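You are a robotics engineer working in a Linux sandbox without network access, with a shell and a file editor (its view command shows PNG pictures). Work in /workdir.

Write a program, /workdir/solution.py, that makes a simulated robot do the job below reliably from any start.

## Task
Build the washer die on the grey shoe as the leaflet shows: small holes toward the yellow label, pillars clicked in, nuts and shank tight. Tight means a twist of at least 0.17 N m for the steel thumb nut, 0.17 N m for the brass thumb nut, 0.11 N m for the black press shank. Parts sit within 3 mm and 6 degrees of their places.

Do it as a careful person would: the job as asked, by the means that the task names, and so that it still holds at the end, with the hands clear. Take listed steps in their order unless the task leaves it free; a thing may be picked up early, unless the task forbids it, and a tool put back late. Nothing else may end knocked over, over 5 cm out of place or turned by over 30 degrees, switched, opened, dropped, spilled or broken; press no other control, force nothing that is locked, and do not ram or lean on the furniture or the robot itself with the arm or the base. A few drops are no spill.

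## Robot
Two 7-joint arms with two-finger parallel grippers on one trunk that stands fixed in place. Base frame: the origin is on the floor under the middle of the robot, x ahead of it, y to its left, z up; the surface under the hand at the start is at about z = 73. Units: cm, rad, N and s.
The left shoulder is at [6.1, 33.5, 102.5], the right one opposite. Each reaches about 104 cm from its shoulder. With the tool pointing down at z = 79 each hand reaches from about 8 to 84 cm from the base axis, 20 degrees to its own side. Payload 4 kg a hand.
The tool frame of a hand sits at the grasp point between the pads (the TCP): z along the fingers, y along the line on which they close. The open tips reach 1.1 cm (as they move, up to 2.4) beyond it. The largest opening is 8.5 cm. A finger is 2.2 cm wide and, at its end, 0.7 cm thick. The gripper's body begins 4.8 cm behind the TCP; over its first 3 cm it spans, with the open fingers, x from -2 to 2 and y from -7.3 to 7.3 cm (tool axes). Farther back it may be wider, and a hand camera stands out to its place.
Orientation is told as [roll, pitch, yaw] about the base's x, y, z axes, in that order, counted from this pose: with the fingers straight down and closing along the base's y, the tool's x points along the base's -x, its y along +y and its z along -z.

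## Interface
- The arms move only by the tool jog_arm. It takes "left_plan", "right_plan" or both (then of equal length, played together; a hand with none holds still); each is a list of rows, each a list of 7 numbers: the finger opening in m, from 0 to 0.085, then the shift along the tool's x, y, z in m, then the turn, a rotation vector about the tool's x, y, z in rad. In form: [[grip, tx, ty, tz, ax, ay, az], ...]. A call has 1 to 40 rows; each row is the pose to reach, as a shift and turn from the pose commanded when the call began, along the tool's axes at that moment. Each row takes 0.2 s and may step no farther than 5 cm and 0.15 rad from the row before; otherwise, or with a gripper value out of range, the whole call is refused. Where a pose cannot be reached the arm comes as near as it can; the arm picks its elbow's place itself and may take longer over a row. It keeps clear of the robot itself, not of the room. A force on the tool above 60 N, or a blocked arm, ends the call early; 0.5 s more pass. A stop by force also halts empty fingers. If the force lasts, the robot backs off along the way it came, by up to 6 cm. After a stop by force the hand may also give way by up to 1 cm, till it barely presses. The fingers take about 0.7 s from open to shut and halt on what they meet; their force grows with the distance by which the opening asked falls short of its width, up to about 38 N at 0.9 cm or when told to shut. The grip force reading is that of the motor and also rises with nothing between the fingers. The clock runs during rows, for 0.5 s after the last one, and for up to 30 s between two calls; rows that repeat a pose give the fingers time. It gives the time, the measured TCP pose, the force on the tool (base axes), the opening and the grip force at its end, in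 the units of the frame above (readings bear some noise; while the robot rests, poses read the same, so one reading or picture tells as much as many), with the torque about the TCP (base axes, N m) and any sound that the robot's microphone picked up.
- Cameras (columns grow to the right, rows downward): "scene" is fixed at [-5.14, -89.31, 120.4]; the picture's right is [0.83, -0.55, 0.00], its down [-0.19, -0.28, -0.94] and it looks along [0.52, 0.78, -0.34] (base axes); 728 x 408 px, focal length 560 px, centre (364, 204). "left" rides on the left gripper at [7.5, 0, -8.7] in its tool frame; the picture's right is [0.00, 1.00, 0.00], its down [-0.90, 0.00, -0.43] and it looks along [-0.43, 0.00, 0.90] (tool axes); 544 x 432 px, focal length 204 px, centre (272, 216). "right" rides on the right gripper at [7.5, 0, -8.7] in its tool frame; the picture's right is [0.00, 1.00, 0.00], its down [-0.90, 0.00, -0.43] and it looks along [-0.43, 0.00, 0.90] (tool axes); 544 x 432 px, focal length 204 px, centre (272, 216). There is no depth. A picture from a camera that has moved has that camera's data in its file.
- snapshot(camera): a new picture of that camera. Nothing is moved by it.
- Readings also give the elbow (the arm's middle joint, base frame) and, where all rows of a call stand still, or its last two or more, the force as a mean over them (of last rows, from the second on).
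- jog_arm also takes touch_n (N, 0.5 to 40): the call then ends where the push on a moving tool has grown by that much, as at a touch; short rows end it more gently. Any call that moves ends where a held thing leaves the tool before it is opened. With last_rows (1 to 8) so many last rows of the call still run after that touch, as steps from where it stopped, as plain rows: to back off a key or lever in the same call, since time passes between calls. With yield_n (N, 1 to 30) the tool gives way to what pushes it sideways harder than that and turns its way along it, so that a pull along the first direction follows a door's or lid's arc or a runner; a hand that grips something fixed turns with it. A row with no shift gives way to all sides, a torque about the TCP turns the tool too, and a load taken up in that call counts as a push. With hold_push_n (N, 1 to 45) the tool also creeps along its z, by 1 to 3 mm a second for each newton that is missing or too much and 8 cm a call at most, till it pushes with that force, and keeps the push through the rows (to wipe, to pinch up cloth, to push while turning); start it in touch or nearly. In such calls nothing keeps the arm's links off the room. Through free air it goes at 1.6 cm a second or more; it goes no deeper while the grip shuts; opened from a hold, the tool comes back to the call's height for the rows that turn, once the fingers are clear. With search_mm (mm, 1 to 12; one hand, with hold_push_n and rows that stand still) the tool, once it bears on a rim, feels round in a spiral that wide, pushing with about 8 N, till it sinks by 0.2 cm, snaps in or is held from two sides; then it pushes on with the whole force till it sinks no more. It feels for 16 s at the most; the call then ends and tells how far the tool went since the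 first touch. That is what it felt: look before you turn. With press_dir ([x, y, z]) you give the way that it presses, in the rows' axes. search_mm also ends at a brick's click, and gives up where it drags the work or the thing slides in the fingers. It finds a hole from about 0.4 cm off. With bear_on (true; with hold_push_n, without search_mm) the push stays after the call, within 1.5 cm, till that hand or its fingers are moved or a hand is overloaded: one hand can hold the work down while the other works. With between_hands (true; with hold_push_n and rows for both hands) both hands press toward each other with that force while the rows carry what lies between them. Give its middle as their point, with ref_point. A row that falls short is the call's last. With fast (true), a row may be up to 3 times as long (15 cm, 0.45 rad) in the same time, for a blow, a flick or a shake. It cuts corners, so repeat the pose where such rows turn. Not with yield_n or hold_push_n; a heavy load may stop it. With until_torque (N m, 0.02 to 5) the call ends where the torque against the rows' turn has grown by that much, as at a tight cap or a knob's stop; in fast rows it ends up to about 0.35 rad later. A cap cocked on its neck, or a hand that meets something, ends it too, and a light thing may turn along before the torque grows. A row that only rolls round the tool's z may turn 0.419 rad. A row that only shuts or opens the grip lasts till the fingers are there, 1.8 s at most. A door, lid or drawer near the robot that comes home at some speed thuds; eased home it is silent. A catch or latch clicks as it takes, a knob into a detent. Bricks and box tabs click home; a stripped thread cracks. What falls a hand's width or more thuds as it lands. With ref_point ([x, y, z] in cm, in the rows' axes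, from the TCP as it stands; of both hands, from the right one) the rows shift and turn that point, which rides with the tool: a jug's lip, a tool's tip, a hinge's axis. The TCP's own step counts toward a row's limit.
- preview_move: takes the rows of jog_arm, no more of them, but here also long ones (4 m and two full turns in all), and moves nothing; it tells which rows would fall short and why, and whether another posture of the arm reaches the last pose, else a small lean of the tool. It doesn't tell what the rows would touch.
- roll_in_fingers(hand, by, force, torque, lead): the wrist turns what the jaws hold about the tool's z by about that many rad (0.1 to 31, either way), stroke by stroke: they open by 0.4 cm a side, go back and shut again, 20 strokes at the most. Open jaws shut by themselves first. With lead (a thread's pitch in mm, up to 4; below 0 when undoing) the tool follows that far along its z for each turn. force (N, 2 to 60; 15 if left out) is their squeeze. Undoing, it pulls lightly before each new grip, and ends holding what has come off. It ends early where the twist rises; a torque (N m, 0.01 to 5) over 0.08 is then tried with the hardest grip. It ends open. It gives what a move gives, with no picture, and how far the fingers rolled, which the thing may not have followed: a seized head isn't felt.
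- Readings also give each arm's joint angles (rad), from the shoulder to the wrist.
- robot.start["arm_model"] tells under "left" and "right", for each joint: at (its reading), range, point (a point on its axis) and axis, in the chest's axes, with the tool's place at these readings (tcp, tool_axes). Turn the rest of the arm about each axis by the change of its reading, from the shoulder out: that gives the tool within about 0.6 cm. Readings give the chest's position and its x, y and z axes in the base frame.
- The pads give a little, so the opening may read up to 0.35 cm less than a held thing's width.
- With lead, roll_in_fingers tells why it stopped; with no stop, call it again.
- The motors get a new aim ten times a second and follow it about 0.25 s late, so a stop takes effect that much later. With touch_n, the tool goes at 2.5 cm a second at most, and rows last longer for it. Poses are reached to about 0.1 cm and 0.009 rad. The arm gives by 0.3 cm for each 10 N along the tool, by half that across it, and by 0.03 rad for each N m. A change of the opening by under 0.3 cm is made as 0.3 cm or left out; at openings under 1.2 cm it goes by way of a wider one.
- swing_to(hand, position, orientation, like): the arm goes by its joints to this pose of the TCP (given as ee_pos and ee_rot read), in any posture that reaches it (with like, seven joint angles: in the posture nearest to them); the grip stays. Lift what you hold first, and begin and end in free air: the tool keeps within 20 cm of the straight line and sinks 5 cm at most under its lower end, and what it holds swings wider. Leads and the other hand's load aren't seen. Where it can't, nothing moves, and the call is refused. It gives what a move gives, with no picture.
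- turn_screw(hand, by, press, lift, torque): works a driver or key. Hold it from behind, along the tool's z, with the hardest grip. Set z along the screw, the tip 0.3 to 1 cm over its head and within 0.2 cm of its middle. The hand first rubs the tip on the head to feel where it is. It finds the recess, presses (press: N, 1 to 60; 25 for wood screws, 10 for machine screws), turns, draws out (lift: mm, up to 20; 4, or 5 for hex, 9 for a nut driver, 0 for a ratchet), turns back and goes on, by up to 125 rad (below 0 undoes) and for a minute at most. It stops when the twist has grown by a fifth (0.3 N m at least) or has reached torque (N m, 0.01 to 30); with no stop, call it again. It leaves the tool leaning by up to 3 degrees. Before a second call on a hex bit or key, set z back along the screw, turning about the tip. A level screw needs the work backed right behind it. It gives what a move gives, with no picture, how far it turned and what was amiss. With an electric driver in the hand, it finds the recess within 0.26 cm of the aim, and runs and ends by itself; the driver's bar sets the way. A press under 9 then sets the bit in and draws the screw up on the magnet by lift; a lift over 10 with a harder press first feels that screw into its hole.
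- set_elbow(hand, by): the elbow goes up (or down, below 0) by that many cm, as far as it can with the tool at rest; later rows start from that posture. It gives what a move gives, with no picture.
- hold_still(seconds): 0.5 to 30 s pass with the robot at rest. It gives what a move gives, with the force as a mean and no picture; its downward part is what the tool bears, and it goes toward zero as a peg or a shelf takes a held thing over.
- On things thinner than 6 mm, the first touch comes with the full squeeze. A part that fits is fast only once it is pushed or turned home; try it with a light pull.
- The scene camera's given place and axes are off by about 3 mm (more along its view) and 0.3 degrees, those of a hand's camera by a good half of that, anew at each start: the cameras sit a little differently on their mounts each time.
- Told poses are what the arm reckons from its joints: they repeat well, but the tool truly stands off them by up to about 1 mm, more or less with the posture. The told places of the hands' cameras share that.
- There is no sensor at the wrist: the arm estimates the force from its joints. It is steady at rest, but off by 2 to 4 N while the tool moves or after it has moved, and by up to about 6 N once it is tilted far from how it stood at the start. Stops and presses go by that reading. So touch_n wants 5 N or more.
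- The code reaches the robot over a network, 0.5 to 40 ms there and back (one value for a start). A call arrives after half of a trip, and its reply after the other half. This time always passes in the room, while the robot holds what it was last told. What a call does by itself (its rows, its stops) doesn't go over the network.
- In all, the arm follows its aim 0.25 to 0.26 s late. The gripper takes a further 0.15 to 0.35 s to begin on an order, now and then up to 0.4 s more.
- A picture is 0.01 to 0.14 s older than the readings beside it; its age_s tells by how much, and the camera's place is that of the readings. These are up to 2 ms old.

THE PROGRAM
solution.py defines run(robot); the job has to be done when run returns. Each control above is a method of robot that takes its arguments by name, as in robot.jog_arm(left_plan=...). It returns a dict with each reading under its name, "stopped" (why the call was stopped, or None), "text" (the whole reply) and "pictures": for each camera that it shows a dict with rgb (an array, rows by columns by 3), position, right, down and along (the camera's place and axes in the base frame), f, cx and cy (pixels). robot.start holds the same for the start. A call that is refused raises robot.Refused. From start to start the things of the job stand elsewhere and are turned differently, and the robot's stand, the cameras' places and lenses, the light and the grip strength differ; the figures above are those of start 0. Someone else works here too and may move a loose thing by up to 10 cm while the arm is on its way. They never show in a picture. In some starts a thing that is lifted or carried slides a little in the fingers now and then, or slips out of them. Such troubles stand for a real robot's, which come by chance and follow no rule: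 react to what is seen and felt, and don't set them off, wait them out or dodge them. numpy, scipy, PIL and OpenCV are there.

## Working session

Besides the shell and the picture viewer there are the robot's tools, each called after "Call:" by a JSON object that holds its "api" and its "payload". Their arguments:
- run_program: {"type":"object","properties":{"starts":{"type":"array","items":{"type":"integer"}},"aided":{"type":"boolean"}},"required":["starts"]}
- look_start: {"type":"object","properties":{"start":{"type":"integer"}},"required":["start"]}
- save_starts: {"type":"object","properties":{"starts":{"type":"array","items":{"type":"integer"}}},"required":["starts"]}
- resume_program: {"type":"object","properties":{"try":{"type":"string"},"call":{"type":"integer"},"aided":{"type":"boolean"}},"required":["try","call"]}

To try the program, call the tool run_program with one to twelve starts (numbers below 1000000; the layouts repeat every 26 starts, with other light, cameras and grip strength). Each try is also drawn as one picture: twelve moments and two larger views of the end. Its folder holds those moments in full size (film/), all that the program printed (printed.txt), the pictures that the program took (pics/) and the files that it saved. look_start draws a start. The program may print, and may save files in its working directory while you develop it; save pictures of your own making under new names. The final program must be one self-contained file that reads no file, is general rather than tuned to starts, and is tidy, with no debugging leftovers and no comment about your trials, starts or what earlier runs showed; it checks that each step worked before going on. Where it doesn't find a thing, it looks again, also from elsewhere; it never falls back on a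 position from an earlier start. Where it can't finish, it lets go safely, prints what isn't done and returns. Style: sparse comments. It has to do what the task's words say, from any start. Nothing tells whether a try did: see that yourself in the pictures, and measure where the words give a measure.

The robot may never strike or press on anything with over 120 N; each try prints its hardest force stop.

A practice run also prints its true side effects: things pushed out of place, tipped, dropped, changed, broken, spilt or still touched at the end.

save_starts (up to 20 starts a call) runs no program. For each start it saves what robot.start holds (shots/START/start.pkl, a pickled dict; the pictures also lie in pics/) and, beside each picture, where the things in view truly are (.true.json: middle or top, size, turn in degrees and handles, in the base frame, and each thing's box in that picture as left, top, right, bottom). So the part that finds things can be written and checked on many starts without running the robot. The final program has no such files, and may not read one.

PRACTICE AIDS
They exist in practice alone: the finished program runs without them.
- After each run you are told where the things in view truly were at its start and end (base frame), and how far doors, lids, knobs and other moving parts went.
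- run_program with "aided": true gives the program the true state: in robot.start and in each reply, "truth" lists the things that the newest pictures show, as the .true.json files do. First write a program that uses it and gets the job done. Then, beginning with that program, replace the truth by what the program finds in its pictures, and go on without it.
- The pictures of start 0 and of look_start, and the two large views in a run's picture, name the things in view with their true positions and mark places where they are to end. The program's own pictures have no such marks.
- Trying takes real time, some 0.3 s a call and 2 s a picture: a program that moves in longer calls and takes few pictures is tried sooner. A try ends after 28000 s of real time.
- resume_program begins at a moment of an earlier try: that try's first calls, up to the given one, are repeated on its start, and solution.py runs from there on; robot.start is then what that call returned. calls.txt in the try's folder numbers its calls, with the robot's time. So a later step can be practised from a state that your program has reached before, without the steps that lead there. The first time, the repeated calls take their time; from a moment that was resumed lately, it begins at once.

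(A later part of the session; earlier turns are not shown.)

```bash
cd /workdir && cat src/h_scene.py src/i_grasp.py
```

```text
def clash(thing, others):
    """Whether the thing would reach into the table or into another thing."""
    p = thing.world(thing.solid.core)
    near = [o for o in others if o is not thing and o.distance(thing.middle, False) < thing.solid.radius]
    return p[:, 2].min() < TABLE - 0.3 or any(
        (o.distance(p) < -0.15).mean() > 0.08 or (thing.distance(o.world(o.solid.core), False) < -0.1).mean() > 0.08
        for o in near)


def settle(thing, views, others, ground):
    """The best fit near this pose: flat on what is under it, or else tilted over an edge."""
    def rate(trial, penalty, *freedom):
        fit(trial, views, others, (4, 3, 2, 1.5), *freedom)
        trial.score = 0 if clash(trial, others) else likeness(trial, views, others) - penalty - unusual
        return trial

    views = nearest_views(views, thing.middle, 5)
    unusual = 0 if thing.tilt < 1 or thing.kind in (SHANK, SPRING) else 0.1
    outline = thing.world(thing.solid.points)
    foot, under = outline[:, 2].min(), ground.at(outline, 0.25)
    under = np.where(under < foot + 1.5, under, foot)
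    low, high = under.min(), under.max()
    trials = [rate(thing.copy(), 0)]
    if high - low > 0.3 and trials[0].score + clash(trials[0], others) > 0.1:
        other = thing.copy()
        other.t[2] += (high if high - foot > foot - low else low) - foot
        trials.append(rate(other, 0.03))
        axis = np.cross(unit(((under - under.mean()) @ (outline - thing.middle)) * (1, 1, 0)), UP)
        for angle in (0.3, 0.7) if thing.kind.height < 2 or not thing.level else ():
            tilted = thing.copy()
            tilted.R = turn(axis * min(angle, angle * 1.7 / thing.solid.radius)) @ thing.R
            tilted.t = thing.middle - tilted.R @ thing.solid.middle
            tilted.t[2] += low - tilted.world(thing.solid.points)[:, 2].min()
            rate(tilted, 0.06, (1, 1, 0.1), (0.05, 0.05, 0.2))
            if abs(tilted.tilt - thing.tilt) > 0.07:
                trials.append(tilted)
    return max(trials, key=lambda t: t.score)


def face_holes(thing, views, others):
    """A plate or its half-turned twin, whichever has its holes where the pictures do."""
    views = nearest_views(views, thing.middle, 5)
    twin = fit(thing.spun(PI), views, others, (2, 1.5))
    twin.score = thing.score + likeness(twin, views, others) - likeness(thing, views, others)
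    return twin if twin.score > thing.score else thing


class Scene:
    """What is known to be on the table."""

    def __init__(self):
        self.things = []
        self.shoe = self.board = None

    def of(self, kind):
        return [t for t in self.things if t.kind is kind]

    def missing(self, kinds=PLATES + ROUNDS):
        return [k for k in kinds if len(self.of(k)) < k.count]

    def loose(self):
        return [t for t in self.things if t.kind in PLATES + ROUNDS and not t.fitted]

    def others(self, *things):
        return [t for t in self.things if t not in things]

    def find_fixtures(self, plan, mounts):
        """Finds the shoe, the board and the leaflet, and with them the cameras' mounts."""
        def best(found, reaches=(6, 4, 3, 2)):
            for thing in found[:3]:
                views = nearest_views(plan.views, thing.world(thing.solid.middle * (1, 1, 0)), 8)
                fit(thing, views, reaches=reaches)
                singly = sorted(agreement(fit(thing.copy(), [v], reaches=(6, 4, 3, 2)), [v]) for v in views)
                thing.score = sum(singly[-3:]) / 3
            return max((t for t in found[:3] if t.score > 0.28), key=lambda t: t.score, default=None)

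        plan.explain([])
        self.shoe = best(plan.matches(SHOE, flat(3), 3))
        self.board = best(plan.matches(BOARD, flat(3, 2 * PI), 3))
        if self.shoe is None or self.board is None:
            return False
        self.things = [self.shoe, self.board]
        calibrate(self.things, plan.views, mounts)
        plan.explain([])
        leaning = [rot_z(a) @ rot_y(LEAFLET_LEAN) for a in np.radians(np.arange(-20, 21))]
        leaflet = best([t for t in plan.matches(LEAFLET, leaning, 60) if t.t[0] > self.shoe.t[0] + 8], (8, 5, 3, 2))
        self.things += [leaflet] if leaflet else []
        return self.face_label(plan.views)

    def face_label(self, views):
        """Turns the shoe's model so that the label is on its -y side."""
        yellow = []
        for side in (-1, 1):
            face = self.shoe.world(np.array([(x, 4.5 * side, z) for x in range(-4, 5) for z in (0.6, 1.1, 1.6)]))
            facing = [v for v in views if side * unit(self.shoe.local(v.eye) - (0, 4.5 * side, 1))[1] > 0.25]
            yellow.append(tint(face, nearest_views(facing, face[13], 4))[1])
        if yellow[1] > yellow[0]:
            self.shoe.R = self.shoe.R @ rot_z(PI)
        return max(yellow) > 0.25

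    def find(self, plan):
        """Adds the missing parts that the plan shows, the plain poses first; gives all candidates."""
        def candidates(kinds, attitudes, count):
            plan.explain(self.things)
            count = max(3, int(count * min(1.0, plan.size.prod() * CELL ** 2 / 4000)))
            return [settle(thing, plan.views, self.things, plan.relief)
                    for kind in self.missing(kinds) for group in attitudes(kind)
                    for thing in plan.matches(kind, group, count)]

        def odd(kind):
            return [lying(kind)] + ([] if kind.two_ended else [[rot_y(PI)]])

        found = []
        for x in (-10.5, -5.5) if self.missing([PILLAR]) else ():
            pillar = Thing(PILLAR, np.eye(3), self.board.world(vec(x, RACK_Y, RACK_FLOOR)))
            views = nearest_views(plan.views, pillar.middle, 5)
            pillar.score = likeness(fit(pillar, views, self.things, shift=(0.1, 0.1, 0)), views, self.things)
            self.accept([pillar], 0.3)
            found.append(pillar)
        if self.missing(PLATES):
            found += [face_holes(t, plan.views, self.things) for t in candidates(PLATES, lambda kind: [flat(4)], 4)]
            self.accept(found, 0.4)
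        if self.missing(ROUNDS):
            found += candidates(ROUNDS, lambda kind: [flat(360)], 14)
            self.accept(found, 0.5)
        if self.missing(ROUNDS):
            found += candidates(ROUNDS, odd, 6)
            self.accept(found, 0.3)
        for view in plan.views:
            view.known[:] = 0
        return found

    def accept(self, found, least):
        for thing in sorted(found, key=lambda t: -t.score):
            if thing.score > least and thing not in self.things and self.missing([thing.kind]):
                if not clash(thing, self.things):
                    self.things.append(thing)


# ---------------------------------------------------------------- grasps

SPINS = np.arange(24) * PI / 12
MOST_LEAN = 1.0


def box_points(box, pitch):
    sides = [np.linspace(a, b, int(np.ceil(abs(b - a) / pitch)) + 1) for a, b in np.reshape(box, (3, 2))]
    p = np.stack(np.meshgrid(*sides), -1).reshape(-1, 3)
    return p[((p == p.min(0)) | (p == p.max(0))).any(1)]


@functools.lru_cache(None)
def hand_points(width):
    """Points on the fingers and on the rest of the hand, in the tool's frame."""
    y, tip = width / 2, tip_length(width)
    fingers = [(-1.1, 1.1, y, y + 0.7, tip - 0.6, tip), (-1.1, 1.1, y, y + 1.3, tip - 3.9, tip - 0.6)]
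    body = [(-1.4, 1.4, y + 0.5, y + 3.1, tip - 5.5, tip - 3.9), (-1.9, 1.9, 0, y / 2 + 5, -7.8, -4.8),
            (-1.9, 1.9, 4, 7.1, -9.8, -6.3), (-3.8, 3.8, 0, 3.8, -14, -7.8), (6.3, 9.9, 0, 2.3, -12, -8.1),
            (-5.3, -3, 0, 2, -12, -8.5)]
    wrist = [(-4.7, 4.7, 0, 4.7, -36, -14), (4.7, 8, 0, 4.5, -20, -16)]
    halves = ([box_points(b, 0.35) for b in fingers],
              [box_points(b, 0.9) for b in body] + [box_points(b, 2.4) for b in wrist])
    return [np.vstack(half + [p * (1, -1, 1) for p in half]) for half in halves]


def room(p, R, widths, relief):
    """The margin that the hand keeps when it comes straight down to a pose; 0 if it would touch."""
    fingers, body = (np.vstack([hand_points(round(w, 1))[k] for w in widths]) @ R.T + p for k in (0, 1))
    kept = 0
    for margin in (0.12, 0.35, 0.7):
        if (fingers[:, 2] < relief.at(fingers, margin) + 0.1).any():
            break
        if (body[:, 2] < relief.at(body, margin + 0.4) + 0.4).any():
            break
        kept = margin
    return kept


class Grasp:
    """The tool's pose in a part's frame, set by a point of the pads that lies on the part's axis."""

    def __init__(self, kind, slant, across, depth, height, cost, yaw=0.0):
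        self.kind, self.slant, self.across, self.cost = kind, slant, across, cost
        self.R = tool_axes(yaw, slant)
        self.width, self.contact = 5.4, 1.0
        if kind.round:
            z = np.arange(0.025, kind.height, 0.05)
            x, _, down = (np.outer(z - height, UP) @ self.R + (across, 0, -depth)).T
            radii = sum(r * ((z >= z0) & (z < z1)) for _, _, r, z0, z1 in kind.solid.rods)
            on_pads = (np.abs(x) < 1.1) & (down < 0) & (down > -3.7)
            self.width = 2 * radii[(np.abs(x) < 1.2) & (down < 0.1)].max(initial=0.4)
            self.contact = 0.05 * (on_pads & (2 * radii > self.width - 0.01)).sum()
        self.t = UP * height - self.R @ vec(across, 0, tip_length(self.width) - depth)
        self.low = height - depth * np.cos(slant) - 1.1 * np.sin(abs(slant)) + across * np.sin(slant)

    def on(self, thing):
        return thing.world(self.t), thing.R @ self.R

    def part(self, p, R):
        """The part as it sits in a tool at this pose."""
        axes = R @ self.R.T
        return Thing(self.kind, axes, p - axes @ self.t)


@functools.lru_cache(None)
def grasps(kind):
    """All ways to hold a kind, the best first."""
    found = []
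    if not kind.round:
        for yaw, slant, across in itertools.product((0, PI), (0, 0.2, -0.2, 0.35, -0.35), (0, 1, -1, 2, -2)):
            height = kind.hold + (1.1 - across * np.sign(slant)) * np.sin(abs(slant))
            found.append(Grasp(kind, slant, across, 0, height, 5 * abs(slant) + abs(across), yaw))
            if not slant:
                found.append(Grasp(kind, 0, across, 0, kind.height - 0.48, 1.5 + abs(across), yaw))
        return sorted(found, key=lambda g: g.cost)
    for across, rise in itertools.product((0, 0.35, -0.35, 0.7, -0.7), (0, 0.3, -0.3, -1.0)):
        if 0.15 <= kind.hold + rise <= kind.height - 0.35:
            found.append(Grasp(kind, 0, across, 0, kind.hold + rise, 3 * abs(across) + 2 * abs(rise)))
    pads = [(0.5, 0.3), (0.3, 0.7), (0, 0.3), (-0.3, 0.25), (-0.7, 0.25)]
    for slant, sign in itertools.product((0.25, 0.5, 0.68, 0.85, 1.2, PI / 2, 2.4), (1, -1)):
        for n, (forward, depth) in enumerate(pads):
            heights = [kind.hold + depth * np.cos(slant) + (1.1 - forward) * np.sin(slant), 0.62 * kind.height]
            for m, height in enumerate(heights if slant < 1 else [kind.height * (0.5 if slant < 2 else 0.35)]):
                cost = 0.5 + 2.5 * slant + 0.15 * n + 0.5 * m
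                found.append(Grasp(kind, sign * slant, sign * forward, depth, height, cost))
    for grasp in found:
        grasp.cost += 1.5 * max(0, 0.8 - grasp.contact)
    return sorted((g for g in found if g.contact > 0.29), key=lambda g: g.cost)


def stances(thing):
    """The poses of a part that are the same to look at; in the first its y axis is level."""
    if not thing.kind.round:
        return [thing.spun(a) for a in ((0, PI) if thing.kind is TOP else (0,))]
    ends = [thing, thing.reversed()] if thing.kind.two_ended else [thing]
    ends = [t for t in ends if t.R[2, 2] > -0.5 or not t.kind.two_ended]
    return [t.spun(a + (np.arctan2(t.R[2, 1], t.R[2, 0]) if abs(t.R[2, 2]) < 0.999 else -t.yaw))
            for t in ends for a in SPINS]


def best_stance(arm, grasp, poses, relief, rise, play):
    """Of a part's poses the one at which the arm holds it best: cost, pose, room for the fingers."""
    best = np.inf, None, 0
    for pose in poses:
        p, R = grasp.on(pose)
        if R[2, 2] > -np.cos(MOST_LEAN) or abs(R[2, 1]) > 0.55:
            continue
        if not (arm.kin.reaches(p, R) and arm.kin.reaches(p + UP * rise, R)):
            continue
        cost, gap = np.inf, 0
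        for wider in play:
            margin = room(p, R, (grasp.width, min(OPEN, grasp.width + wider)), relief)
            if margin:
                cost, gap = min((cost, gap), (2.5 * (0.7 - margin) + 0.6 * (play[0] - wider) + 4 * abs(R[2, 1]), wider))
            if margin == 0.7:
                break
        if cost < best[0]:
            low, comfort = arm.kin.posture(p, R)
            high, more = arm.kin.posture(p + UP * rise, R, low)
            cost += 0.5 * (comfort + more)
            if cost < best[0] and np.abs(low - high).max() < 1.0:
                best = cost, pose, gap
    return best
```

```bash
cd /workdir && cat src/j_robot.py src/k_plan.py
```

```text
# ---------------------------------------------------------------- moving and looking

AREA = (22, -64), (101, 58)


class Worker:
    """Moves the arms clear of the known things and keeps the scene up to date."""

    def __init__(self, robot):
        self.arms = [Arm(robot, 'left'), Arm(robot, 'right')]
        self.active = None
        self.scene = Scene()

    def use(self, arm):
        if self.active not in (None, arm):
            self.park(self.active)
        self.active = arm

    def park(self, arm):
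        self.go(arm, vec(34, 46 * arm.kin.sign, 100), tool_axes(arm.kin.sign))

    def outline(self, arm, width=0.0):
        """Points on the hand and its load, in the tool's frame."""
        points = np.vstack(hand_points(round(max(arm.width, arm.grip, width), 1)))[::2]
        if arm.load:
            part = arm.load.part(np.zeros(3), np.eye(3))
            points = np.vstack([points, part.world(part.solid.points)])
        return points

    def shortfall(self, points, p, R, gap):
        """How much higher these points of a tool have to be to keep a gap over everything."""
        world = points @ R.T + p
        return max(0.0, (Relief(self.scene.things).at(world, 0.6) + gap - world[:, 2]).max())

    def open_hand(self, arm, width=OPEN):
        """Sets the empty fingers, first rising as far as they need for it."""
        if abs(arm.width - width) > 0.5:
            points = np.vstack([self.outline(arm), self.outline(arm, width)])
            rise = self.shortfall(points, arm.pos, arm.axes, 0.6)
            if rise:
                arm.lift(rise + 0.2)
            arm.fingers(width)

    def go(self, arm, p, R):
        """Rises, swings over and comes down, no higher than is needed to clear everything."""
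        points, relief = self.outline(arm), Relief(self.scene.things)
        unseen = [k for k in self.scene.missing() if not (arm.load and arm.load.kind is k)]
        levels = [z for z in (3.5, 7.2, 12.7, 17, 24) if all(z > k.height + 1.5 for k in unseen)]

        def raised(p, R, level):
            rise = max(0, level - p[2] - (points @ R[2]).min())
            return next((p + UP * r for r in np.linspace(rise, 0, 9) if arm.kin.reaches(p + UP * r, R)), p)

        def clearance(q0, legs):
            gap = np.inf
            for _, _, q1 in legs:
                for share in np.linspace(0, 1, 3 + int(np.abs(q1 - q0).max() / 0.06)):
                    tcp, tool = arm.kin.forward(q0 + share * (q1 - q0))[:2]
                    world = points @ tool.T + tcp
                    gap = min(gap, (world[:, 2] - relief.at(world, 1.0)).min())
                q0 = q1
            return gap

        best = 0.3, None, None
        for level, via in itertools.product(TABLE + vec(*levels), (False, True)):
            start, end = raised(arm.aim, arm.aim_axes, level), raised(p, R, level)
            q0, q1 = arm.kin.polish(arm.joints, start, arm.aim_axes), arm.kin.posture(end, R, arm.joints)[0]
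            if q1 is None:
                continue
            stops = [(start, arm.aim_axes, q0), (end, R, arm.kin.polish(q1, end, R))]
            if via:
                inward = unit((arm.kin.shoulder - (start + end) / 2) * (1, 1, 0))
                q = (q0 + q1) / 2
                tool = arm.kin.forward(q)[1]
                middle = raised((start + end) / 2 + 8 * inward, tool, level + 2)
                stops.insert(1, (middle, tool, arm.kin.polish(q, middle, tool)))
                if not arm.kin.reaches(middle, tool) or not arm.kin.within(stops[1][2]):
                    continue
            legs = [leg for a, b in zip(stops, stops[1:]) for leg in arm.legs(a[0], a[2], *b)]
            gap = clearance(q0, legs)
            if gap > best[0]:
                best = gap, start, legs
            if gap > 1.3:
                break
        _, start, legs = best
        if legs is None:
            raise Trouble(f'no clear way for the {arm.side} arm')
        if start[2] > arm.aim[2] + 0.2:
            arm.lift(start[2] - arm.pos[2], 3)
        for leg in legs:
            arm.swing(*leg)
        if arm.aim[2] > p[2] + 0.2:
            arm.move(p, step=3)

    def viewpoint(self, arm, point, distance, headings, relief):
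        """The best clear pose from which the arm's camera looks down on a point: cost, place, axes."""
        options = []
        for heading, lean in itertools.product(headings, (0, -0.25, -0.5, -0.8, 0.25, 0.5)):
            R = tool_axes(heading, lean)
            ray = R @ vec(-0.34, 0, 0.94)
            p = point - distance * ray - R @ CAMERA
            if arm.kin.reaches(p + UP, R):
                options.append((abs(lean) + 3 * (1 + ray[2]), p, R))
        best = np.inf, None, None
        for cost, p, R in sorted(options, key=lambda o: o[0]):
            world = np.vstack(hand_points(OPEN)) @ R.T + p
            if cost < best[0] and (world[:, 2] - relief.at(world, 1.5)).min() > 1.8:
                cost += 0.2 * arm.kin.posture(p, R, arm.joints)[1]
                best = min(best, (cost, p, R), key=lambda o: o[0])
        return best

    def look_at(self, point, distance=19, arms=None, heading=None):
        """A picture of a point, if possible from about this heading; None if no arm gets there."""
        relief = Relief(self.scene.things)
        headings = SPINS[::2] if heading is None else heading + vec(0, -0.5, 0.5)
        for reach in (distance, distance + 6, distance + 13):
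            options = [(*self.viewpoint(arm, point, reach, headings, relief), arm)
                       for arm in arms or self.arms]
            cost, p, R, arm = min(options, key=lambda o: o[0] + 0.35 * (o[3] is not self.active))
            if p is not None:
                try:
                    self.use(arm)
                    self.open_hand(arm)
                    self.go(arm, p, R)
                    return arm.look()
                except Trouble as trouble:
                    log('look failed', trouble)  #DBG
                    continue
        return None

    def look_round(self, point, count, distance=19):
        """Pictures of a point from several sides."""
        views = [self.look_at(point, distance)]
        first = 0 if views[0] is None else np.arctan2(*(point - views[0].eye)[1::-1])
        for turn_by in (1.8, -1.8, PI):
            if sum(v is not None for v in views) < count:
                views.append(self.look_at(point, distance, heading=first + turn_by))
        return [v for v in views if v is not None]

    def overview(self, height):
        """Pictures of the near table, taken from higher than anything on it."""
        views = []
        for arm in self.arms:
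            self.park(arm)
        for arm in self.arms:
            self.use(arm)
            self.open_hand(arm)
            sign = arm.kin.sign
            rows = [(35, 0, (46, 30, 14, -2)), (52, sign * PI / 2, (-14, 1, 16, 31, 46)), (61, 0, (46, 32, 18, 6))]
            for x, yaw, ys in rows:
                R = tool_axes(yaw)
                for y in ys:
                    p = vec(x, sign * y - 2, height) - R @ CAMERA
                    if arm.kin.posture(p, R)[0] is not None:
                        self.go(arm, p, R)
                        views.append(arm.look())
        return views

    def survey(self):
        scene, mounts = self.scene, [arm.mount for arm in self.arms]
        views = []
        for height in (102, 110):
            views += self.overview(height)
            if scene.find_fixtures(Plan(views, *AREA), mounts):
                break
        else:
            raise Stuck('the shoe with its label, or the board, was not found')
        log('fixtures', scene.things)  #DBG
        for arm in self.arms[::-1]:
            side = scene.shoe.middle + (0, -3 * arm.kin.sign, 0)
            views += [self.look_at(side, 27, [arm], a * arm.kin.sign) for a in (0, PI / 2, PI, -PI / 2)]
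        views += self.far_side()
        views = [v for v in views if v is not None]
        calibrate([scene.shoe, scene.board], views, mounts)
        found = scene.find(Plan(views, *AREA))
        calibrate([t for t in scene.things if t.level and t.score > 0.55 or t is scene.shoe], views, mounts)
        log('mounts', np.round(mounts, 4).tolist(), scene.shoe)  #DBG
        self.make_sure(views, found)
        return views

    def far_side(self):
        relief, views = Relief(self.scene.things), []
        for x, ys in ((78, (48, 32, 16, 0, -16, -32, -48)), (91, (-48, -32, -16, 0, 16, 32, 48))):
            for y in ys:
                around = vec(x, y, 0) + np.array([(0, 0, 0), (-6, 0, 0), (0, 6, 0), (0, -6, 0)])
                clear = around[relief.at(around, 2.0) < TABLE + 3]
                if len(clear):
                    views.append(self.look_at(clear[0] + UP * TABLE, 31))
        return views

    def make_sure(self, views, found, rounds=3):
        """Looks closely at faint finds and at the likeliest places of what is missing."""
        scene, seen = self.scene, []
        for _ in range(rounds):
            faint = [t for t in scene.loose() if t.score < 0.5 and t.kind is not PILLAR]
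            for kind in scene.missing():
                likely = [t for t in found if t.kind is kind and t.score > 0.12 and not clash(t, scene.things)]
                faint += sorted(likely, key=lambda t: -t.score)[:2]
            log('faint', faint, 'missing', [k.name for k in scene.missing()])  #DBG
            fresh = []
            for thing in faint:
                if all(np.linalg.norm(thing.middle - p) > 4 for p in seen):
                    seen.append(thing.middle)
                    fresh += self.look_round(thing.middle, 2, 21)
            if not fresh:
                return
            views += fresh
            scene.things = scene.others(*faint)
            found = scene.find(Plan(views, *AREA))

    def search(self, near, kind):
        """Looks for a part that is not where it was: first round that place, then everywhere."""
        scene, views = self.scene, []
        near = vec(*near[:2], TABLE + 1)
        ring = [near + 11 * rot_z(a)[0] for a in np.arange(5) * 2 * PI / 5]
        for points, span in (([near], 15), (ring, 24), (None, 200)):
            if points is None:
                views += self.overview(102) + self.far_side()
            elif len(points) == 1:
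                views += self.look_round(near, 3, 27)
            else:
                views += [self.look_at(np.clip(p, (28, -56, 0), (96, 54, 99)), 28) for p in points]
            views = [v for v in views if v is not None]
            low, high = np.maximum(near[:2] - span, AREA[0]), np.minimum(near[:2] + span, AREA[1])
            self.forget_moved(views)
            known = list(scene.things)
            found = scene.find(Plan(views, low, high))
            new = [t for t in scene.things if t not in known]
            log('search', span, new, 'missing', [k.name for k in scene.missing()])  #DBG
            if any(t.score < 0.5 for t in new) or (points is None and scene.missing()):
                self.make_sure(views, found, 2)
            if not scene.missing([kind]):
                return

    def forget_moved(self, views, keep=None):
        """Drops the loose things that close pictures do not show any more, and gives them."""
        gone = []
        for thing in self.scene.loose():
            close = [v for v in nearest_views(views, thing.middle, 3) if np.linalg.norm(v.eye - thing.middle) < 29
                     and len(seen_edges(thing, v, self.scene.things)[0]) > 0.8 * len(thing.solid.edges(thing.local(v.eye))[0])]
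            if close and thing is not keep:
                trial = fit(thing.copy(), close, self.scene.things, (3, 2), (0.3, 0.3, 0))
                if agreement(trial, close, self.scene.things) < 0.17:
                    gone.append(thing)
        self.scene.things = self.scene.others(*gone)
        if gone:  #DBG
            log('gone', gone)  #DBG
        return gone


# ---------------------------------------------------------------- planning

@dataclasses.dataclass(eq=False)
class Seat:
    """A part's place in the shoe's frame, and how the part gets there."""

    kind: Kind
    x: float
    y: float
    z: float
    entry: float  # how far over its place the part first meets the work
    base: Kind = SHOE  # what it is lined up with
    rim: float = 0.0  # a surface that the fingers must stay above
    catch: float = 0.0  # how far over its place a thread or a snap holds it up
    push: float = 0.0
    torque: float = 0.0
    pitch: float = 1.25
    thing: Thing = None
    done: bool = False

    def pose(self, shoe):
        return Thing(self.kind, shoe.R, shoe.world(vec(self.x, self.y, self.z)))

    def stop(self, grasp):
        """How far over its place the part has to be let go."""
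        return max(0.0, self.rim + 0.12 - self.z - grasp.low)


def leaflet_steps():
    def both(kind, x, *args, **options):
        return [Seat(kind, side * x, 0, *args, **options) for side in (1, -1)]

    return [[Seat(DIE, 0, 0, 2.2, 3.1)],
            [Seat(LARGE_RING, 0, LARGE_Y, 2.2, 1.2, DIE, rim=3.4, push=12)],
            [Seat(SMALL_RING, 0, SMALL_Y, 2.2, 1.2, DIE, rim=3.4, push=12)],
            [Seat(STRIPPER, 0, 0, 3.4, 1.9)],
            both(STEEL_NUT, STUD_X, 4.4, 1.0, catch=0.75, torque=0.24),
            both(PILLAR, PILLAR_X, 0.6, 1.6, catch=0.13, push=45),
            both(SPRING, PILLAR_X, 2.2, 8.4),
            both(BUSH, PILLAR_X, 6.2, 4.4),
            [Seat(HOLDER, 0, 0, 6.8, 3.35)],
            [Seat(LARGE_PUNCH, 0, LARGE_Y, 3.9, 4.1, HOLDER, rim=8.0)],
            [Seat(SMALL_PUNCH, 0, SMALL_Y, 3.9, 4.1, HOLDER, rim=8.0)],
            [Seat(SPACER, 0, 0, 8.0, 3.0, HOLDER)],
            [Seat(TOP, 0, 0, 8.8, 2.2, HOLDER)],
            both(BRASS_NUT, STUD_X, 10.0, 1.0, TOP, catch=0.75, torque=0.24),
            [Seat(SHANK, 0, 0, 9.08, 0.92, TOP, catch=0.47, torque=0.16, pitch=1.5)]]


@dataclasses.dataclass
class Move:
    cost: float
    arm: Arm
    grasp: Grasp
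    thing: Thing
    stance: Thing
    play: float
    target: Thing
    release: float
    seat: Seat = None


LOOK_RISE = 6.5
HOVER = 2.5
PICK_PLAY = (1.8, 1.1, 0.6)
RELEASE_PLAY = (0.9, 0.5)


class Planner(Worker):
    """Chooses which arm takes which part, how, and where to."""

    def __init__(self, robot):
        super().__init__(robot)
        self.shunned = []

    def plan_fitting(self, thing, seat):
        """The best way to take a part straight to its seat; None if there is none."""
        relief, best = Relief(self.scene.others(thing)), None
        sources, targets = stances(thing), stances(seat.pose(self.scene.shoe))
        for grasp in grasps(thing.kind):
            stop = seat.stop(grasp)
            if best and grasp.cost > best.cost - 0.3:
                break
            if abs(grasp.slant) > thing.kind.slant or stop > min(1.4, seat.entry - 0.35):
                continue
            if seat.torque and (grasp.across or grasp.low < 0.3):
                continue
            above = [Thing(t.kind, t.R, t.t + UP * stop) for t in targets]
            for arm in self.arms:
                there, target, release = best_stance(arm, grasp, above, relief, seat.entry + HOVER - stop, RELEASE_PLAY)
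                if target is not None:
                    target = Thing(target.kind, target.R, target.t - UP * stop)
                    here, stance, play = best_stance(arm, grasp, sources, relief, LOOK_RISE, PICK_PLAY)
                    cost = grasp.cost + here + there + 0.2 * (arm is not self.active)
                    if stance is not None and (best is None or cost < best.cost):
                        best = Move(cost, arm, grasp, thing, stance, play, target, release, seat)
        return best

    def free_spots(self, thing, takers):
        """Roomy places on the table that these arms reach from straight above, the handiest first."""
        grid = np.stack(np.meshgrid(np.arange(34, 64, 2.0), np.arange(-40, 41, 2.0), [TABLE]), -1).reshape(-1, 3)
        space = np.min([np.minimum.reduce([t.distance(grid + UP * h, False) for h in (0.5, 2.5)])
                        for t in self.scene.others(thing)], axis=0) - (0 if thing.kind.round else thing.solid.radius - 3)
        reach = np.min([np.linalg.norm((grid - arm.kin.shoulder)[:, :2], axis=1) for arm in takers], axis=0)
        cost = 3 * np.maximum(0, 9 - space) + 0.1 * np.linalg.norm(grid - thing.middle, axis=1)
        cost += 0.1 * np.linalg.norm(grid - self.scene.shoe.t, axis=1) + np.maximum(0, reach - 60)
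        good = (space > 3.5) & (reach < 66)
        spots = []
        for spot in grid[good][np.argsort(cost[good])]:
            if all(np.linalg.norm(spot - s) > 7 for s in spots + self.shunned):
                spots.append(spot)
        return spots[:5]

    def plan_setting(self, thing, takers):
        """The best way to stand a part on a free spot, or else to lay it there."""
        relief, kind = Relief(self.scene.others(thing)), thing.kind
        spots = self.free_spots(thing, takers)
        ways = [(thing, flat(15, 2 * PI))]
        if kind.round and thing.tilt > 1:
            ways.append((thing, [R @ rot_y(PI / 2) @ rot_z(a) for R in flat(30, 2 * PI) if R[0, 0] < -0.4
                                 for a in (0, PI)]))
        elif not thing.level:
            ways += [(thing.righted(share), ways[0][1]) for share in (0.35, 0.7, 1)]
        for source, attitudes in ways:
            best, sources = None, stances(source)
            for grasp, arm in itertools.product(grasps(kind), self.arms):
                if best and grasp.cost > best.cost - 1.0:
                    break
                here, stance, play = best_stance(arm, grasp, sources, relief, LOOK_RISE, PICK_PLAY)
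                if stance is not None:
                    there, target, release = self.best_spot(arm, grasp, thing, attitudes, spots, relief)
                    cost = grasp.cost + here + there
                    if target is not None and (best is None or cost < best.cost):
                        best = Move(cost, arm, grasp, thing, stance, play, target, release)
            if best:
                return best
        return None

    def best_spot(self, arm, grasp, thing, attitudes, spots, relief):
        kind = thing.kind
        for n, spot in enumerate(spots):
            poses = [Thing(kind, R, spot - UP * (kind.solid.points @ R[2]).min()) for R in attitudes]
            poses = poses if kind.round else [t for t in poses if not clash(t, self.scene.others(thing))]
            cost, target, release = best_stance(arm, grasp, poses, relief, 4, RELEASE_PLAY)
            if target is not None:
                return cost + 0.3 * n, target, release
        return np.inf, None, 0

    def in_the_way(self, thing, seat):
        """A loose part that lies on this one or on its seat."""
        seated = seat.pose(self.scene.shoe)
        for other in self.scene.loose():
            p = other.world(other.solid.points)
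            for below in (thing, seated) if other is not thing else ():
                flat_p = np.c_[p[:, :2], np.full(len(p), below.middle[2])]
                over = below.distance(flat_p, False) < (0.3 if below is seated else -0.1)
                if over.any() and (p[over, 2].min() > below.middle[2] if below is thing else p[:, 2].max() > seated.t[2]):
                    return other
        return None

    def next_move(self, seats):
        """Fits a part if that can be done in one go, else moves it, or what hinders it, to a free spot."""
        things = [t for t in self.scene.loose() if t.kind is seats[0].kind]
        blocker = self.in_the_way(things[0], seats[0])
        if blocker is None or len(things) > 1:
            direct = [self.plan_fitting(t, s) for t in things for s in seats
                      if t.level and self.in_the_way(t, s) is None]
            if any(direct):
                return min(filter(None, direct), key=lambda m: m.cost)
        if blocker:
            return self.plan_setting(blocker, self.arms)
        over = seats[0].pose(self.scene.shoe).t + UP * (seats[0].entry + seats[0].kind.hold + 5)
        takers = [arm for arm in self.arms if arm.kin.reaches(over, DOWN)] or self.arms
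        moves = [self.plan_setting(t, takers) for t in things]
        if any(moves):
            return min(filter(None, moves), key=lambda m: m.cost)
        near = sorted((t for t in self.scene.loose() if t not in things),
                      key=lambda t: np.linalg.norm(t.middle - things[0].middle))
        return next(filter(None, (self.plan_setting(t, self.arms) for t in near[:3]
                                  if np.linalg.norm(t.middle - things[0].middle) < 14)), None)
```

```bash
cd /workdir && cat src/l_job.py src/z_dbg.py
```

```text
# ---------------------------------------------------------------- the job

def spiral(n):
    """The nth shift (x, y, turn) of a search that starts dense and widens."""
    r = 0.035 * np.sqrt(n) * (1 + (n / 25) ** 2)
    return r * vec(np.cos(2.4 * n), np.sin(2.4 * n), np.sin(1.3 * n) / 12)


def apart(a, b):
    """The most that a point of a part moves between two poses."""
    return np.linalg.norm(a.world(a.solid.points) - b.world(a.solid.points), axis=1).max()


def held_pose(part, view, axes, pads):
    """Fits a part that is held between pads: as it was taken, or slid and swung between them."""
    def rated(trial, penalty, shift, spin):
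        fit(trial, [view], (), (5, 3, 2, 1.5), shift, spin, axes)
        trial.score = agreement(trial, [view]) - penalty
        return trial

    if part.kind.round:
        trials = [rated(Thing(part.kind, part.R, part.t + axes[:, 0] * x), 0.15 * bool(x), (0.3, 0.1, 0), (0, 0, 0))
                  for x in (0, 0.45, -0.45, 0.9)]
    else:
        trials = [rated(part.copy(), 0, (0.3, 0.1, 0), (0, 0, 0.004))]
        for angle, slide in itertools.product((0, 0.08, -0.08), (0, 0.5)):
            R = turn(axes[:, 1] * angle)
            trial = Thing(part.kind, R @ part.R, pads + R @ (part.t - pads) - UP * slide)
            if apart(rated(trial, 0.04, (0.3, 0.1, 0.3), (0.002, 0.06, 0.004)), trials[0]) > 0.18:
                trials.append(trial)
    return max(trials, key=lambda t: t.score)


class Job(Planner):
    def __init__(self, robot):
        super().__init__(robot)
        self.steps = leaflet_steps()
        self.lost = []

    def locate(self, move):
        """Measures the part from over it; False if the plan has to be made anew."""
        arm, thing, scene = move.arm, move.thing, self.scene
        others, views = scene.others(thing), [arm.look()]
        seen = fit(thing.copy(), views, others, (8, 5, 3, 2, 1.5))
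        seen.score = likeness(seen, views, others)
        log('  seen', seen, 'moved', seen.middle - thing.middle)  #DBG
        note('pick', arm, seen)  #DBG
        if seen.score < 0.22 or np.linalg.norm(seen.middle - thing.middle) > 0.7:
            scene.things.remove(thing)
            raise Lost('is not where it was', thing.kind, thing.middle)
        if not thing.kind.round and thing.kind is not TOP:
            twin = face_holes(seen, views, others)
            if twin is not seen:
                thing.R, thing.t = twin.R, twin.t
                return False
        move.stance = move.stance.carried(thing, seen)
        gone = [t for t in self.forget_moved(views, thing) if np.linalg.norm(t.middle - thing.middle) < 18]
        self.lost += [(t.middle, t.kind) for t in gone]
        return not gone

    def pick(self, move):
        arm, grasp, scene = move.arm, move.grasp, self.scene
        self.use(arm)
        p, R = grasp.on(move.stance)
        self.open_hand(arm, min(OPEN, grasp.width + 4))
        self.go(arm, p + UP * LOOK_RISE, R)
        if not self.locate(move):
            return False
        p, R = grasp.on(move.stance)
        top = move.thing.world(move.thing.solid.points)[:, 2].max()
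        tips = p[2] + (hand_points(round(grasp.width, 1))[0] @ R[2]).min()
        arm.move(p + UP * min(LOOK_RISE, top + 0.7 - tips), R, grip=grasp.width + move.play, rest=2)
        scene.things.remove(move.thing)
        if not arm.lower(p[2], 0.4):
            arm.lift(5)
            raise Lost('could not be reached', grasp.kind, p)
        arm.fingers(0)
        if abs(arm.width - grasp.width) > (0.4 if move.seat else 0.55):
            arm.fingers(max(arm.width, grasp.width) + move.play)
            arm.lift(5)
            raise Lost('was not between the fingers', grasp.kind, p)
        arm.load = copy.copy(grasp)
        arm.load.t = grasp.t + grasp.R @ ((arm.pos - p) @ R * (1, 0, 1))
        log('  gripped', arm.width, 'off', (arm.pos - p) @ R)  #DBG
        note('grip', arm, arm.look())  #DBG
        arm.lift(2.5, 0.7)
        return True

    def regard(self, arm, view, least):
        """Corrects where the load is thought to sit in the fingers; gives by how much."""
        part = arm.load.part(arm.pos, arm.axes)
        seen = held_pose(part, view, arm.axes, arm.pos + arm.axes[:, 2] * (tip_length(arm.width) - 0.5))
        moved = apart(seen, part)
        log('  held: moved', moved, (seen.middle - part.middle) @ arm.axes, 'spin', np.degrees(Rotation.from_matrix(seen.R @ part.R.T).as_rotvec() @ arm.axes), 'score', seen.score)  #DBG
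        note('hold', arm, seen)  #DBG
        if moved < least or seen.score < 0.22:
            return 0.0
        arm.load.R, arm.load.t = seen.R.T @ arm.axes, seen.local(arm.pos)
        return moved

    def let_go(self, arm, thing, width):
        arm.ease()
        arm.load = None
        self.scene.things.append(thing)
        arm.fingers(max(arm.width, width))
        tips = arm.pos[2] + (hand_points(round(arm.width, 1))[0] @ arm.axes[2]).min()
        arm.lift(max(0, thing.world(thing.solid.points)[:, 2].max() - tips) + 2, 1)

    def set_down(self, arm, target, release):
        p, R = arm.load.on(target)
        self.go(arm, p + UP * 3, R)
        if self.regard(arm, arm.look(), 0.3):
            p, R = arm.load.on(target)
            arm.move(p + UP * 3, R)
        if arm.lower(p[2] + 0.5, 0.4):
            arm.lower(p[2] - 0.35, 0.1, 5)
        log('  set', target.kind.name, arm.pos - p)  #DBG
        if arm.pos[2] > p[2] + 1.3:
            self.shunned.append(vec(*target.middle[:2], TABLE))
            raise Trouble('the spot is not free')
        thing = Thing(target.kind, target.R, target.t + (arm.pos - p) * (1, 1, 0))
        thing.score = 1
        self.let_go(arm, thing, arm.load.width + release)

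    def put_aside(self, arm):
        """Stands what the arm holds on a free spot."""
        part = arm.load.part(arm.pos, arm.axes)
        spots, relief = self.free_spots(part, [arm]), Relief(self.scene.things)
        for attitudes in (flat(15, 2 * PI), [R @ part.R for R in flat(15, 2 * PI)]):
            _, target, release = self.best_spot(arm, arm.load, part, attitudes, spots, relief)
            if target is not None:
                return self.set_down(arm, target, release)
        raise Stuck(f'there is no place for the {part.kind.name}')

    def take_aim(self, arm, seat, target):
        """Measures the load and the work in one picture; gives the load's place as seen from there."""
        p, R = arm.load.on(target)
        p = p + UP * (seat.entry + HOVER)
        if not seat.kind.round:
            side = self.scene.shoe.R[:, 1]
            p += 6 * side * np.sign(side @ (arm.kin.shoulder - p))
            p += UP * self.shortfall(self.outline(arm), p, R, 1.5)
        self.go(arm, p, R)
        view = arm.look()
        moved = self.regard(arm, view, 0.12 if seat.kind.round else 0)
        if seat.kind.round and moved > (0.2 if seat.torque else 0.33):
            raise Trouble(f'the {seat.kind.name} is off the middle of the fingers')
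        base = next(t for t in self.scene.things if t.kind is seat.base)
        others = self.scene.others(base) + [arm.load.part(arm.pos, arm.axes)]
        seen = fit(base.copy(), [view], others, (3, 2, 1.5, 1.5), (0.15, 0.15, 0), (0, 0, 0.003))
        log('  base: moved', seen.t - base.t, 'yaw', np.degrees(seen.yaw - base.yaw), 'agr', agreement(seen, [view], others))  #DBG
        return target.carried(base, seen) if agreement(seen, [view], others) > 0.3 else target

    def feel_in(self, arm, seat, target):
        """Lowers the load to where it can be let go, hopping round about where it is caught; False if it stays so."""
        def pose(shift, height):
            p, R = arm.load.on(target.spun(shift[2] * (not kind.round)))
            return p + vec(*shift[:2], height), R

        def left():
            part = arm.load.part(arm.pos, arm.axes)
            return part.t[2] - target.t[2] + (not kind.round) * 0.7 * part.solid.radius * abs(part.R[2, 0])

        kind, goal = seat.kind, max(seat.catch, seat.stop(arm.load))
        centre, hops = np.zeros(3), 0
        arm.move(*pose(centre, max(left(), seat.entry + HOVER)), rest=1)
        arm.lower(pose(centre, seat.entry + 0.25)[0][2], 0.3)
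        centre[2] = wrap(target.yaw - arm.load.part(arm.pos, arm.axes).yaw)
        shift, level = centre, left()
        for _ in range(90):
            inside = level < seat.entry - (0.4 if kind.round else 1.2)
            if hops:
                lifted, shift = pose(shift, level + 0.18), centre + spiral(hops)
                arm.follow([lifted] * 2 + [pose(shift, level + h) for h in (0.18, 0.18, -0.06, -0.3, -0.3)])
            elif inside and kind.round:
                arm.lower(pose(shift, goal - 0.2)[0][2])
            else:
                arm.move(*pose(shift, max(goal - 0.2, level - (0.7 if inside else 0.32))), step=0.16, rest=1)
            if not kind.round or hops % 8 == 7:
                self.regard(arm, arm.look(), 0.3 if kind.round else 0.15)
            height = left()
            log('  feel', hops, 'left', height, 'xy', (arm.pos - pose(np.zeros(3), 0)[0])[:2], 'yaw', np.degrees(wrap(arm.load.part(arm.pos, arm.axes).yaw - target.yaw)))  #DBG
            if height < goal + (min(0.16, 0.09 + 0.015 * hops) if seat.torque or seat.rim else 0.2):
                return True
            if height < level - 0.13:
                level, centre, hops = height, shift, 0
                continue
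            level, hops = level if hops else height, hops + 1
            if hops > 5 and not seat.torque and level < min(goal + 1.0, seat.entry - 0.5):
                arm.move(*pose(centre, level - 1.0), step=0.2, rest=2)
                return True
            if hops > 30:
                break
        arm.move(*pose(centre, level + 0.2), step=0.2)
        arm.lift(seat.entry + HOVER - level, 0.4)
        return False

    def insert(self, move):
        arm, seat = move.arm, move.seat
        for each in self.arms:
            each.clicks = 0
        if not any(self.feel_in(arm, seat, self.take_aim(arm, seat, move.target)) for _ in range(2)):
            for below in self.steps[max(0, [seat in step for step in self.steps].index(True) - 1)]:
                below.done = below.done and below.kind is PILLAR
            raise Trouble(f'the {seat.kind.name} did not go in')
        thing = seat.pose(self.scene.shoe)
        thing.fitted = True
        tight = not seat.torque or self.tighten(arm, seat)
        seat.thing = thing
        self.let_go(arm, thing, move.grasp.width + move.release)
        if not tight:
            self.unseat(seat, 'did not come tight')

    def tighten(self, arm, seat):
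        """Screws the load home; True if the twist rose to the torque after the whole thread."""
        arm.load, thread, rolled = None, 2 * PI * 10 * seat.catch / seat.pitch, 0.0
        for _ in range(9):
            rolled += arm.roll(30, lead=seat.pitch, torque=seat.torque)
            if 'rose to the torque' in arm.text:
                if rolled > 0.65 * thread:
                    probe(arm, seat)  #DBG
                    return True
                rolled -= arm.roll(-rolled - 1, lead=-seat.pitch, force=40)
            elif rolled > thread + 45:
                break
        return False

    def push(self, thing, force, more=0.0):
        """Presses on a part's top with the shut finger tips; gives its height over its place before and after."""
        p, relief = thing.world(UP * (thing.kind.height + tip_length(0))), Relief(self.scene.things)
        options = [(arm.kin.posture(p + UP * 2, R, arm.joints)[1] + (arm is not self.active), arm, R)
                   for arm in self.arms for R in map(tool_axes, SPINS) if room(p + UP * 0.3, R, (0,), relief)]
        cost, arm, R = min(options, key=lambda o: o[0], default=(np.inf, None, None))
        if cost == np.inf:
            raise Stuck(f'the fingers cannot press on the {thing.kind.name}')
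        self.use(arm)
        self.open_hand(arm, 0)
        self.go(arm, p + UP * 2, R)
        arm.lower(p[2] - 0.5, 0.2)
        before = arm.pos[2] - p[2]
        arm.press(force, more)
        arm.lower(p[2] - 0.5, 0.2)
        after = arm.pos[2] - p[2]
        log('  pushed', before, after)  #DBG
        arm.lift(3)
        return before, after

    def sits(self, thing, views):
        """Whether the pictures show the part in its place."""
        others = self.scene.others(thing)
        seen = fit(thing.copy(), views, others, (4, 3, 2, 1.5), (0.08, 0.08, 0.3), (0.05, 0.05, 0.01))
        score = max(agreement(seen, [v], others) for v in views) if views else 0
        log('  sits', thing.kind.name, seen.middle - thing.middle, 'tilt', np.degrees(seen.tilt), 'agr', score)  #DBG
        return score > 0.3 and np.linalg.norm(seen.middle - thing.middle) < 0.28 and seen.tilt < 0.1

    def secure(self, seat):
        """Presses a part home if it needs that, and checks it."""
        thing = seat.thing
        if thing.kind is PILLAR:
            for more in (0, 8, 8):
                before, after = self.push(thing, seat.push, more)
                if any(arm.clicks for arm in self.arms) or (after < 0.1 and before - after > 0.08):
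                    break
            else:
                self.unseat(seat, 'did not click in')
        elif seat.push and self.push(thing, seat.push)[1] > 0.25:
            self.unseat(seat, 'stands proud')
        self.open_hand(self.active)
        view = self.active.look()
        note('seated', self.active, thing)  #DBG
        if not self.sits(thing, [view]) and not self.sits(thing, self.look_round(thing.middle, 3)):
            self.unseat(seat, 'is not in its place')
        seat.done = True

    def unseat(self, seat, why):
        thing, seat.thing = seat.thing, None
        self.scene.things.remove(thing)
        raise Lost(why, thing.kind, thing.middle)

    def advance(self, seats):
        """Does the next thing that these seats need."""
        kind = seats[0].kind
        if self.active.load:
            self.put_aside(self.active)
        elif self.lost:
            self.search(*self.lost.pop())
        elif any(seat.thing for seat in seats):
            self.secure(next(seat for seat in seats if seat.thing))
        elif not any(t.kind is kind for t in self.scene.loose()):
            self.search(self.scene.shoe.t, kind)
            if not any(t.kind is kind for t in self.scene.loose()):
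                raise Stuck(f'the {kind.name} was not found')
        else:
            move = self.next_move(seats)
            if move is None:
                raise Stuck(f'there is no way to take the {kind.name}')
            log('MOVE', move.thing, move.arm.side, 'seat' if move.seat else move.target, 'cost', move.cost, 'slant', move.grasp.slant, 'across', move.grasp.across, 'low', move.grasp.low, 'play', move.play)  #DBG
            if self.pick(move):
                if move.seat:
                    self.insert(move)
                else:
                    self.set_down(move.arm, move.target, move.release)

    def build(self):
        self.survey()
        log('SCENE', *self.scene.things, sep='\n  ')  #DBG
        turns = collections.Counter()
        while todo := [seat for step in self.steps for seat in step if not seat.done]:
            checkpoint(self)  #DBG
            kind = todo[0].kind
            turns[kind] += 1
            if turns[kind] > 18 * kind.count:
                raise Stuck(f'the {kind.name} went wrong too often')
            try:
                self.advance([seat for seat in todo if seat.kind is kind])
            except Lost as lost:
                log('LOST', lost)  #DBG
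                self.lost.append((lost.near, lost.kind))
            except Trouble as trouble:
                log('TROUBLE', trouble)  #DBG
                continue

    def clear_away(self):
        for arm in sorted(self.arms, key=lambda a: a is not self.active):
            for _ in range(3):
                with contextlib.suppress(Trouble, Stuck):
                    if arm.load:
                        self.put_aside(arm)
            with contextlib.suppress(Trouble):
                self.park(arm)


def run(robot):
    job = Job(robot)
    try:
        job.build()
    except (Trouble, Stuck) as trouble:
        print('Stopped:', trouble)
    finally:
        job.clear_away()
    undone = [seat.kind.name for step in job.steps for seat in step if not seat.done]
    print('Not done: ' + ', '.join(undone) if undone else 'The die is built.')
import os, pickle, time
np.set_printoptions(precision=2, suppress=True, linewidth=170)
_RUN = os.path.basename(os.path.dirname(os.getcwd())) == 'runs'
_LOG = open('log.txt', 'w') if _RUN else None
_T0 = time.time()
def log(*a, **k):
    print(*[round(float(x), 2) if isinstance(x, (float, np.floating)) else x for x in a], file=_LOG, flush=True, **k)
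_N = [0]
_NOTES = []
def trace(arm, name, args):
    _N[0] += 1
    extra = [l for l in arm.text.split('\n') if not l.startswith(('left_', 'right_', 'chest', 'time', 'left j', 'right j'))]
    log(f'    #{_N[0]} {time.time()-_T0:.0f}s', arm.side[0], name[:5], {k: v for k, v in args.items() if k in ('touch_n', 'hold_push_n', 'search_mm', 'by', 'torque', 'lead')} or '', arm.pos, 'F', arm.extra[0], 'T', arm.extra[1], 'w', arm.width, 't', round(arm.extra[3]), ' | '.join(extra).replace('the force on the tool changed by as much as was asked; the commanded pose now lies on the row\'s line, as far along as the tool got', 'touch'))
def note_view(arm, view, reply):
    picture = reply['pictures'][arm.side]
    _N[0] += 1
    view.n = _N[0]
    log(f'    #{_N[0]} look', arm.side, view.eye)
    _dump(('view', _N[0], arm.side, arm.width, {k: v for k, v in picture.items() if k != 'rgb'}, reply.get('truth'), arm.pos, arm.axes))
def _dump(x):
    if _RUN:
        with open('notes.pkl', 'ab') as f: pickle.dump(x, f)
def _pack(t): return (t.kind.name, t.R, t.t, t.score, t.fitted)
def note(what, arm, x):
    held = _pack(arm.load.part(arm.pos, arm.axes)) if arm.load else None
    thing = x if isinstance(x, Thing) else x[1] if isinstance(x, tuple) else None
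    _dump((what, _N[0], arm.side, arm.pos, arm.axes, arm.mount.copy(), held, thing and _pack(thing), [_pack(t) for t in _JOB[0].scene.things] if _JOB else []))
_JOB = []
def checkpoint(job):
    _JOB[:] = [job]
    log('  checkpoint', _N[0])
    _dump(('state', _N[0], [_pack(t) for t in job.scene.things], [a.mount.copy() for a in job.arms], [[(s.thing is not None, s.done) for s in step] for step in job.steps], job.active and job.active.side, [(a.aim, a.aim_axes, a.grip, a.clicks, a.load and dict(vars(a.load), kind=a.load.kind.name)) for a in job.arms], [(p, k.name) for p, k in job.lost]))
def read_notes(folder):
    out = []
    with open(f'{folder}/notes.pkl', 'rb') as f:
        while True:
            try: out.append(pickle.load(f))
            except EOFError: return out
_K = {k.name: k for k in PLATES + ROUNDS + (SHOE, BOARD, LEAFLET)}
def unpack(x):
    t = Thing(_K[x[0]], x[1], x[2]); t.score, t.fitted = x[3:5]
    return t
def restore(job):
    _JOB[:] = [job]
    if job.arms[0].robot.start['time'] < 1: return False
    folder, n = open('/workdir/resume.txt').read().split()
    _, _N[0], things, mounts, done, side, arms, lost = [x for x in read_notes(f'/workdir/runs/{folder}') if x[0] == 'state' and x[1] == int(n)][0]
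    job.scene.things = [unpack(t) for t in things]; job.scene.shoe, job.scene.board = job.scene.things[:2]
    job.lost = [(p, _K[k]) for p, k in lost]
    for a, m, st in zip(job.arms, mounts, arms):
        a.mount += m; a.aim, a.aim_axes, a.grip, a.clicks = st[:4]
        if st[4]:
            a.load = Grasp.__new__(Grasp); vars(a.load).update(st[4], kind=_K[st[4]['kind']])
        if a.side == side: job.active = a
    fitted = [t for t in job.scene.things if t.fitted]
    for step, d in zip(job.steps, done):
        for s, (x, s.done) in zip(step, d):
            if x: s.thing = min((t for t in fitted if t.kind is s.kind), key=lambda t: np.linalg.norm(t.t - s.pose(job.scene.shoe).t))
    return True
_survey = Worker.survey
Worker.survey = lambda job: restore(job) or _survey(job)
def probe(arm, seat):
    if seat.x < 0: return
    R, w = arm.aim_axes, arm.width
    arm.move(grip=0, rest=2); t0 = arm.extra[1].copy(); a0 = arm.axes
    n = 12
    arm.follow([(arm.aim, R @ rot_z(0.01 * k)) for k in range(1, n + 1)], until_torque=seat.torque * 0.75)
    log('  PROBE', seat.kind.name, 'turned', float(np.degrees(Rotation.from_matrix(a0.T @ arm.axes).as_rotvec()[2])), 'torque', arm.extra[1] - t0, arm.stopped)
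    arm.move(grip=w, rest=2)
```

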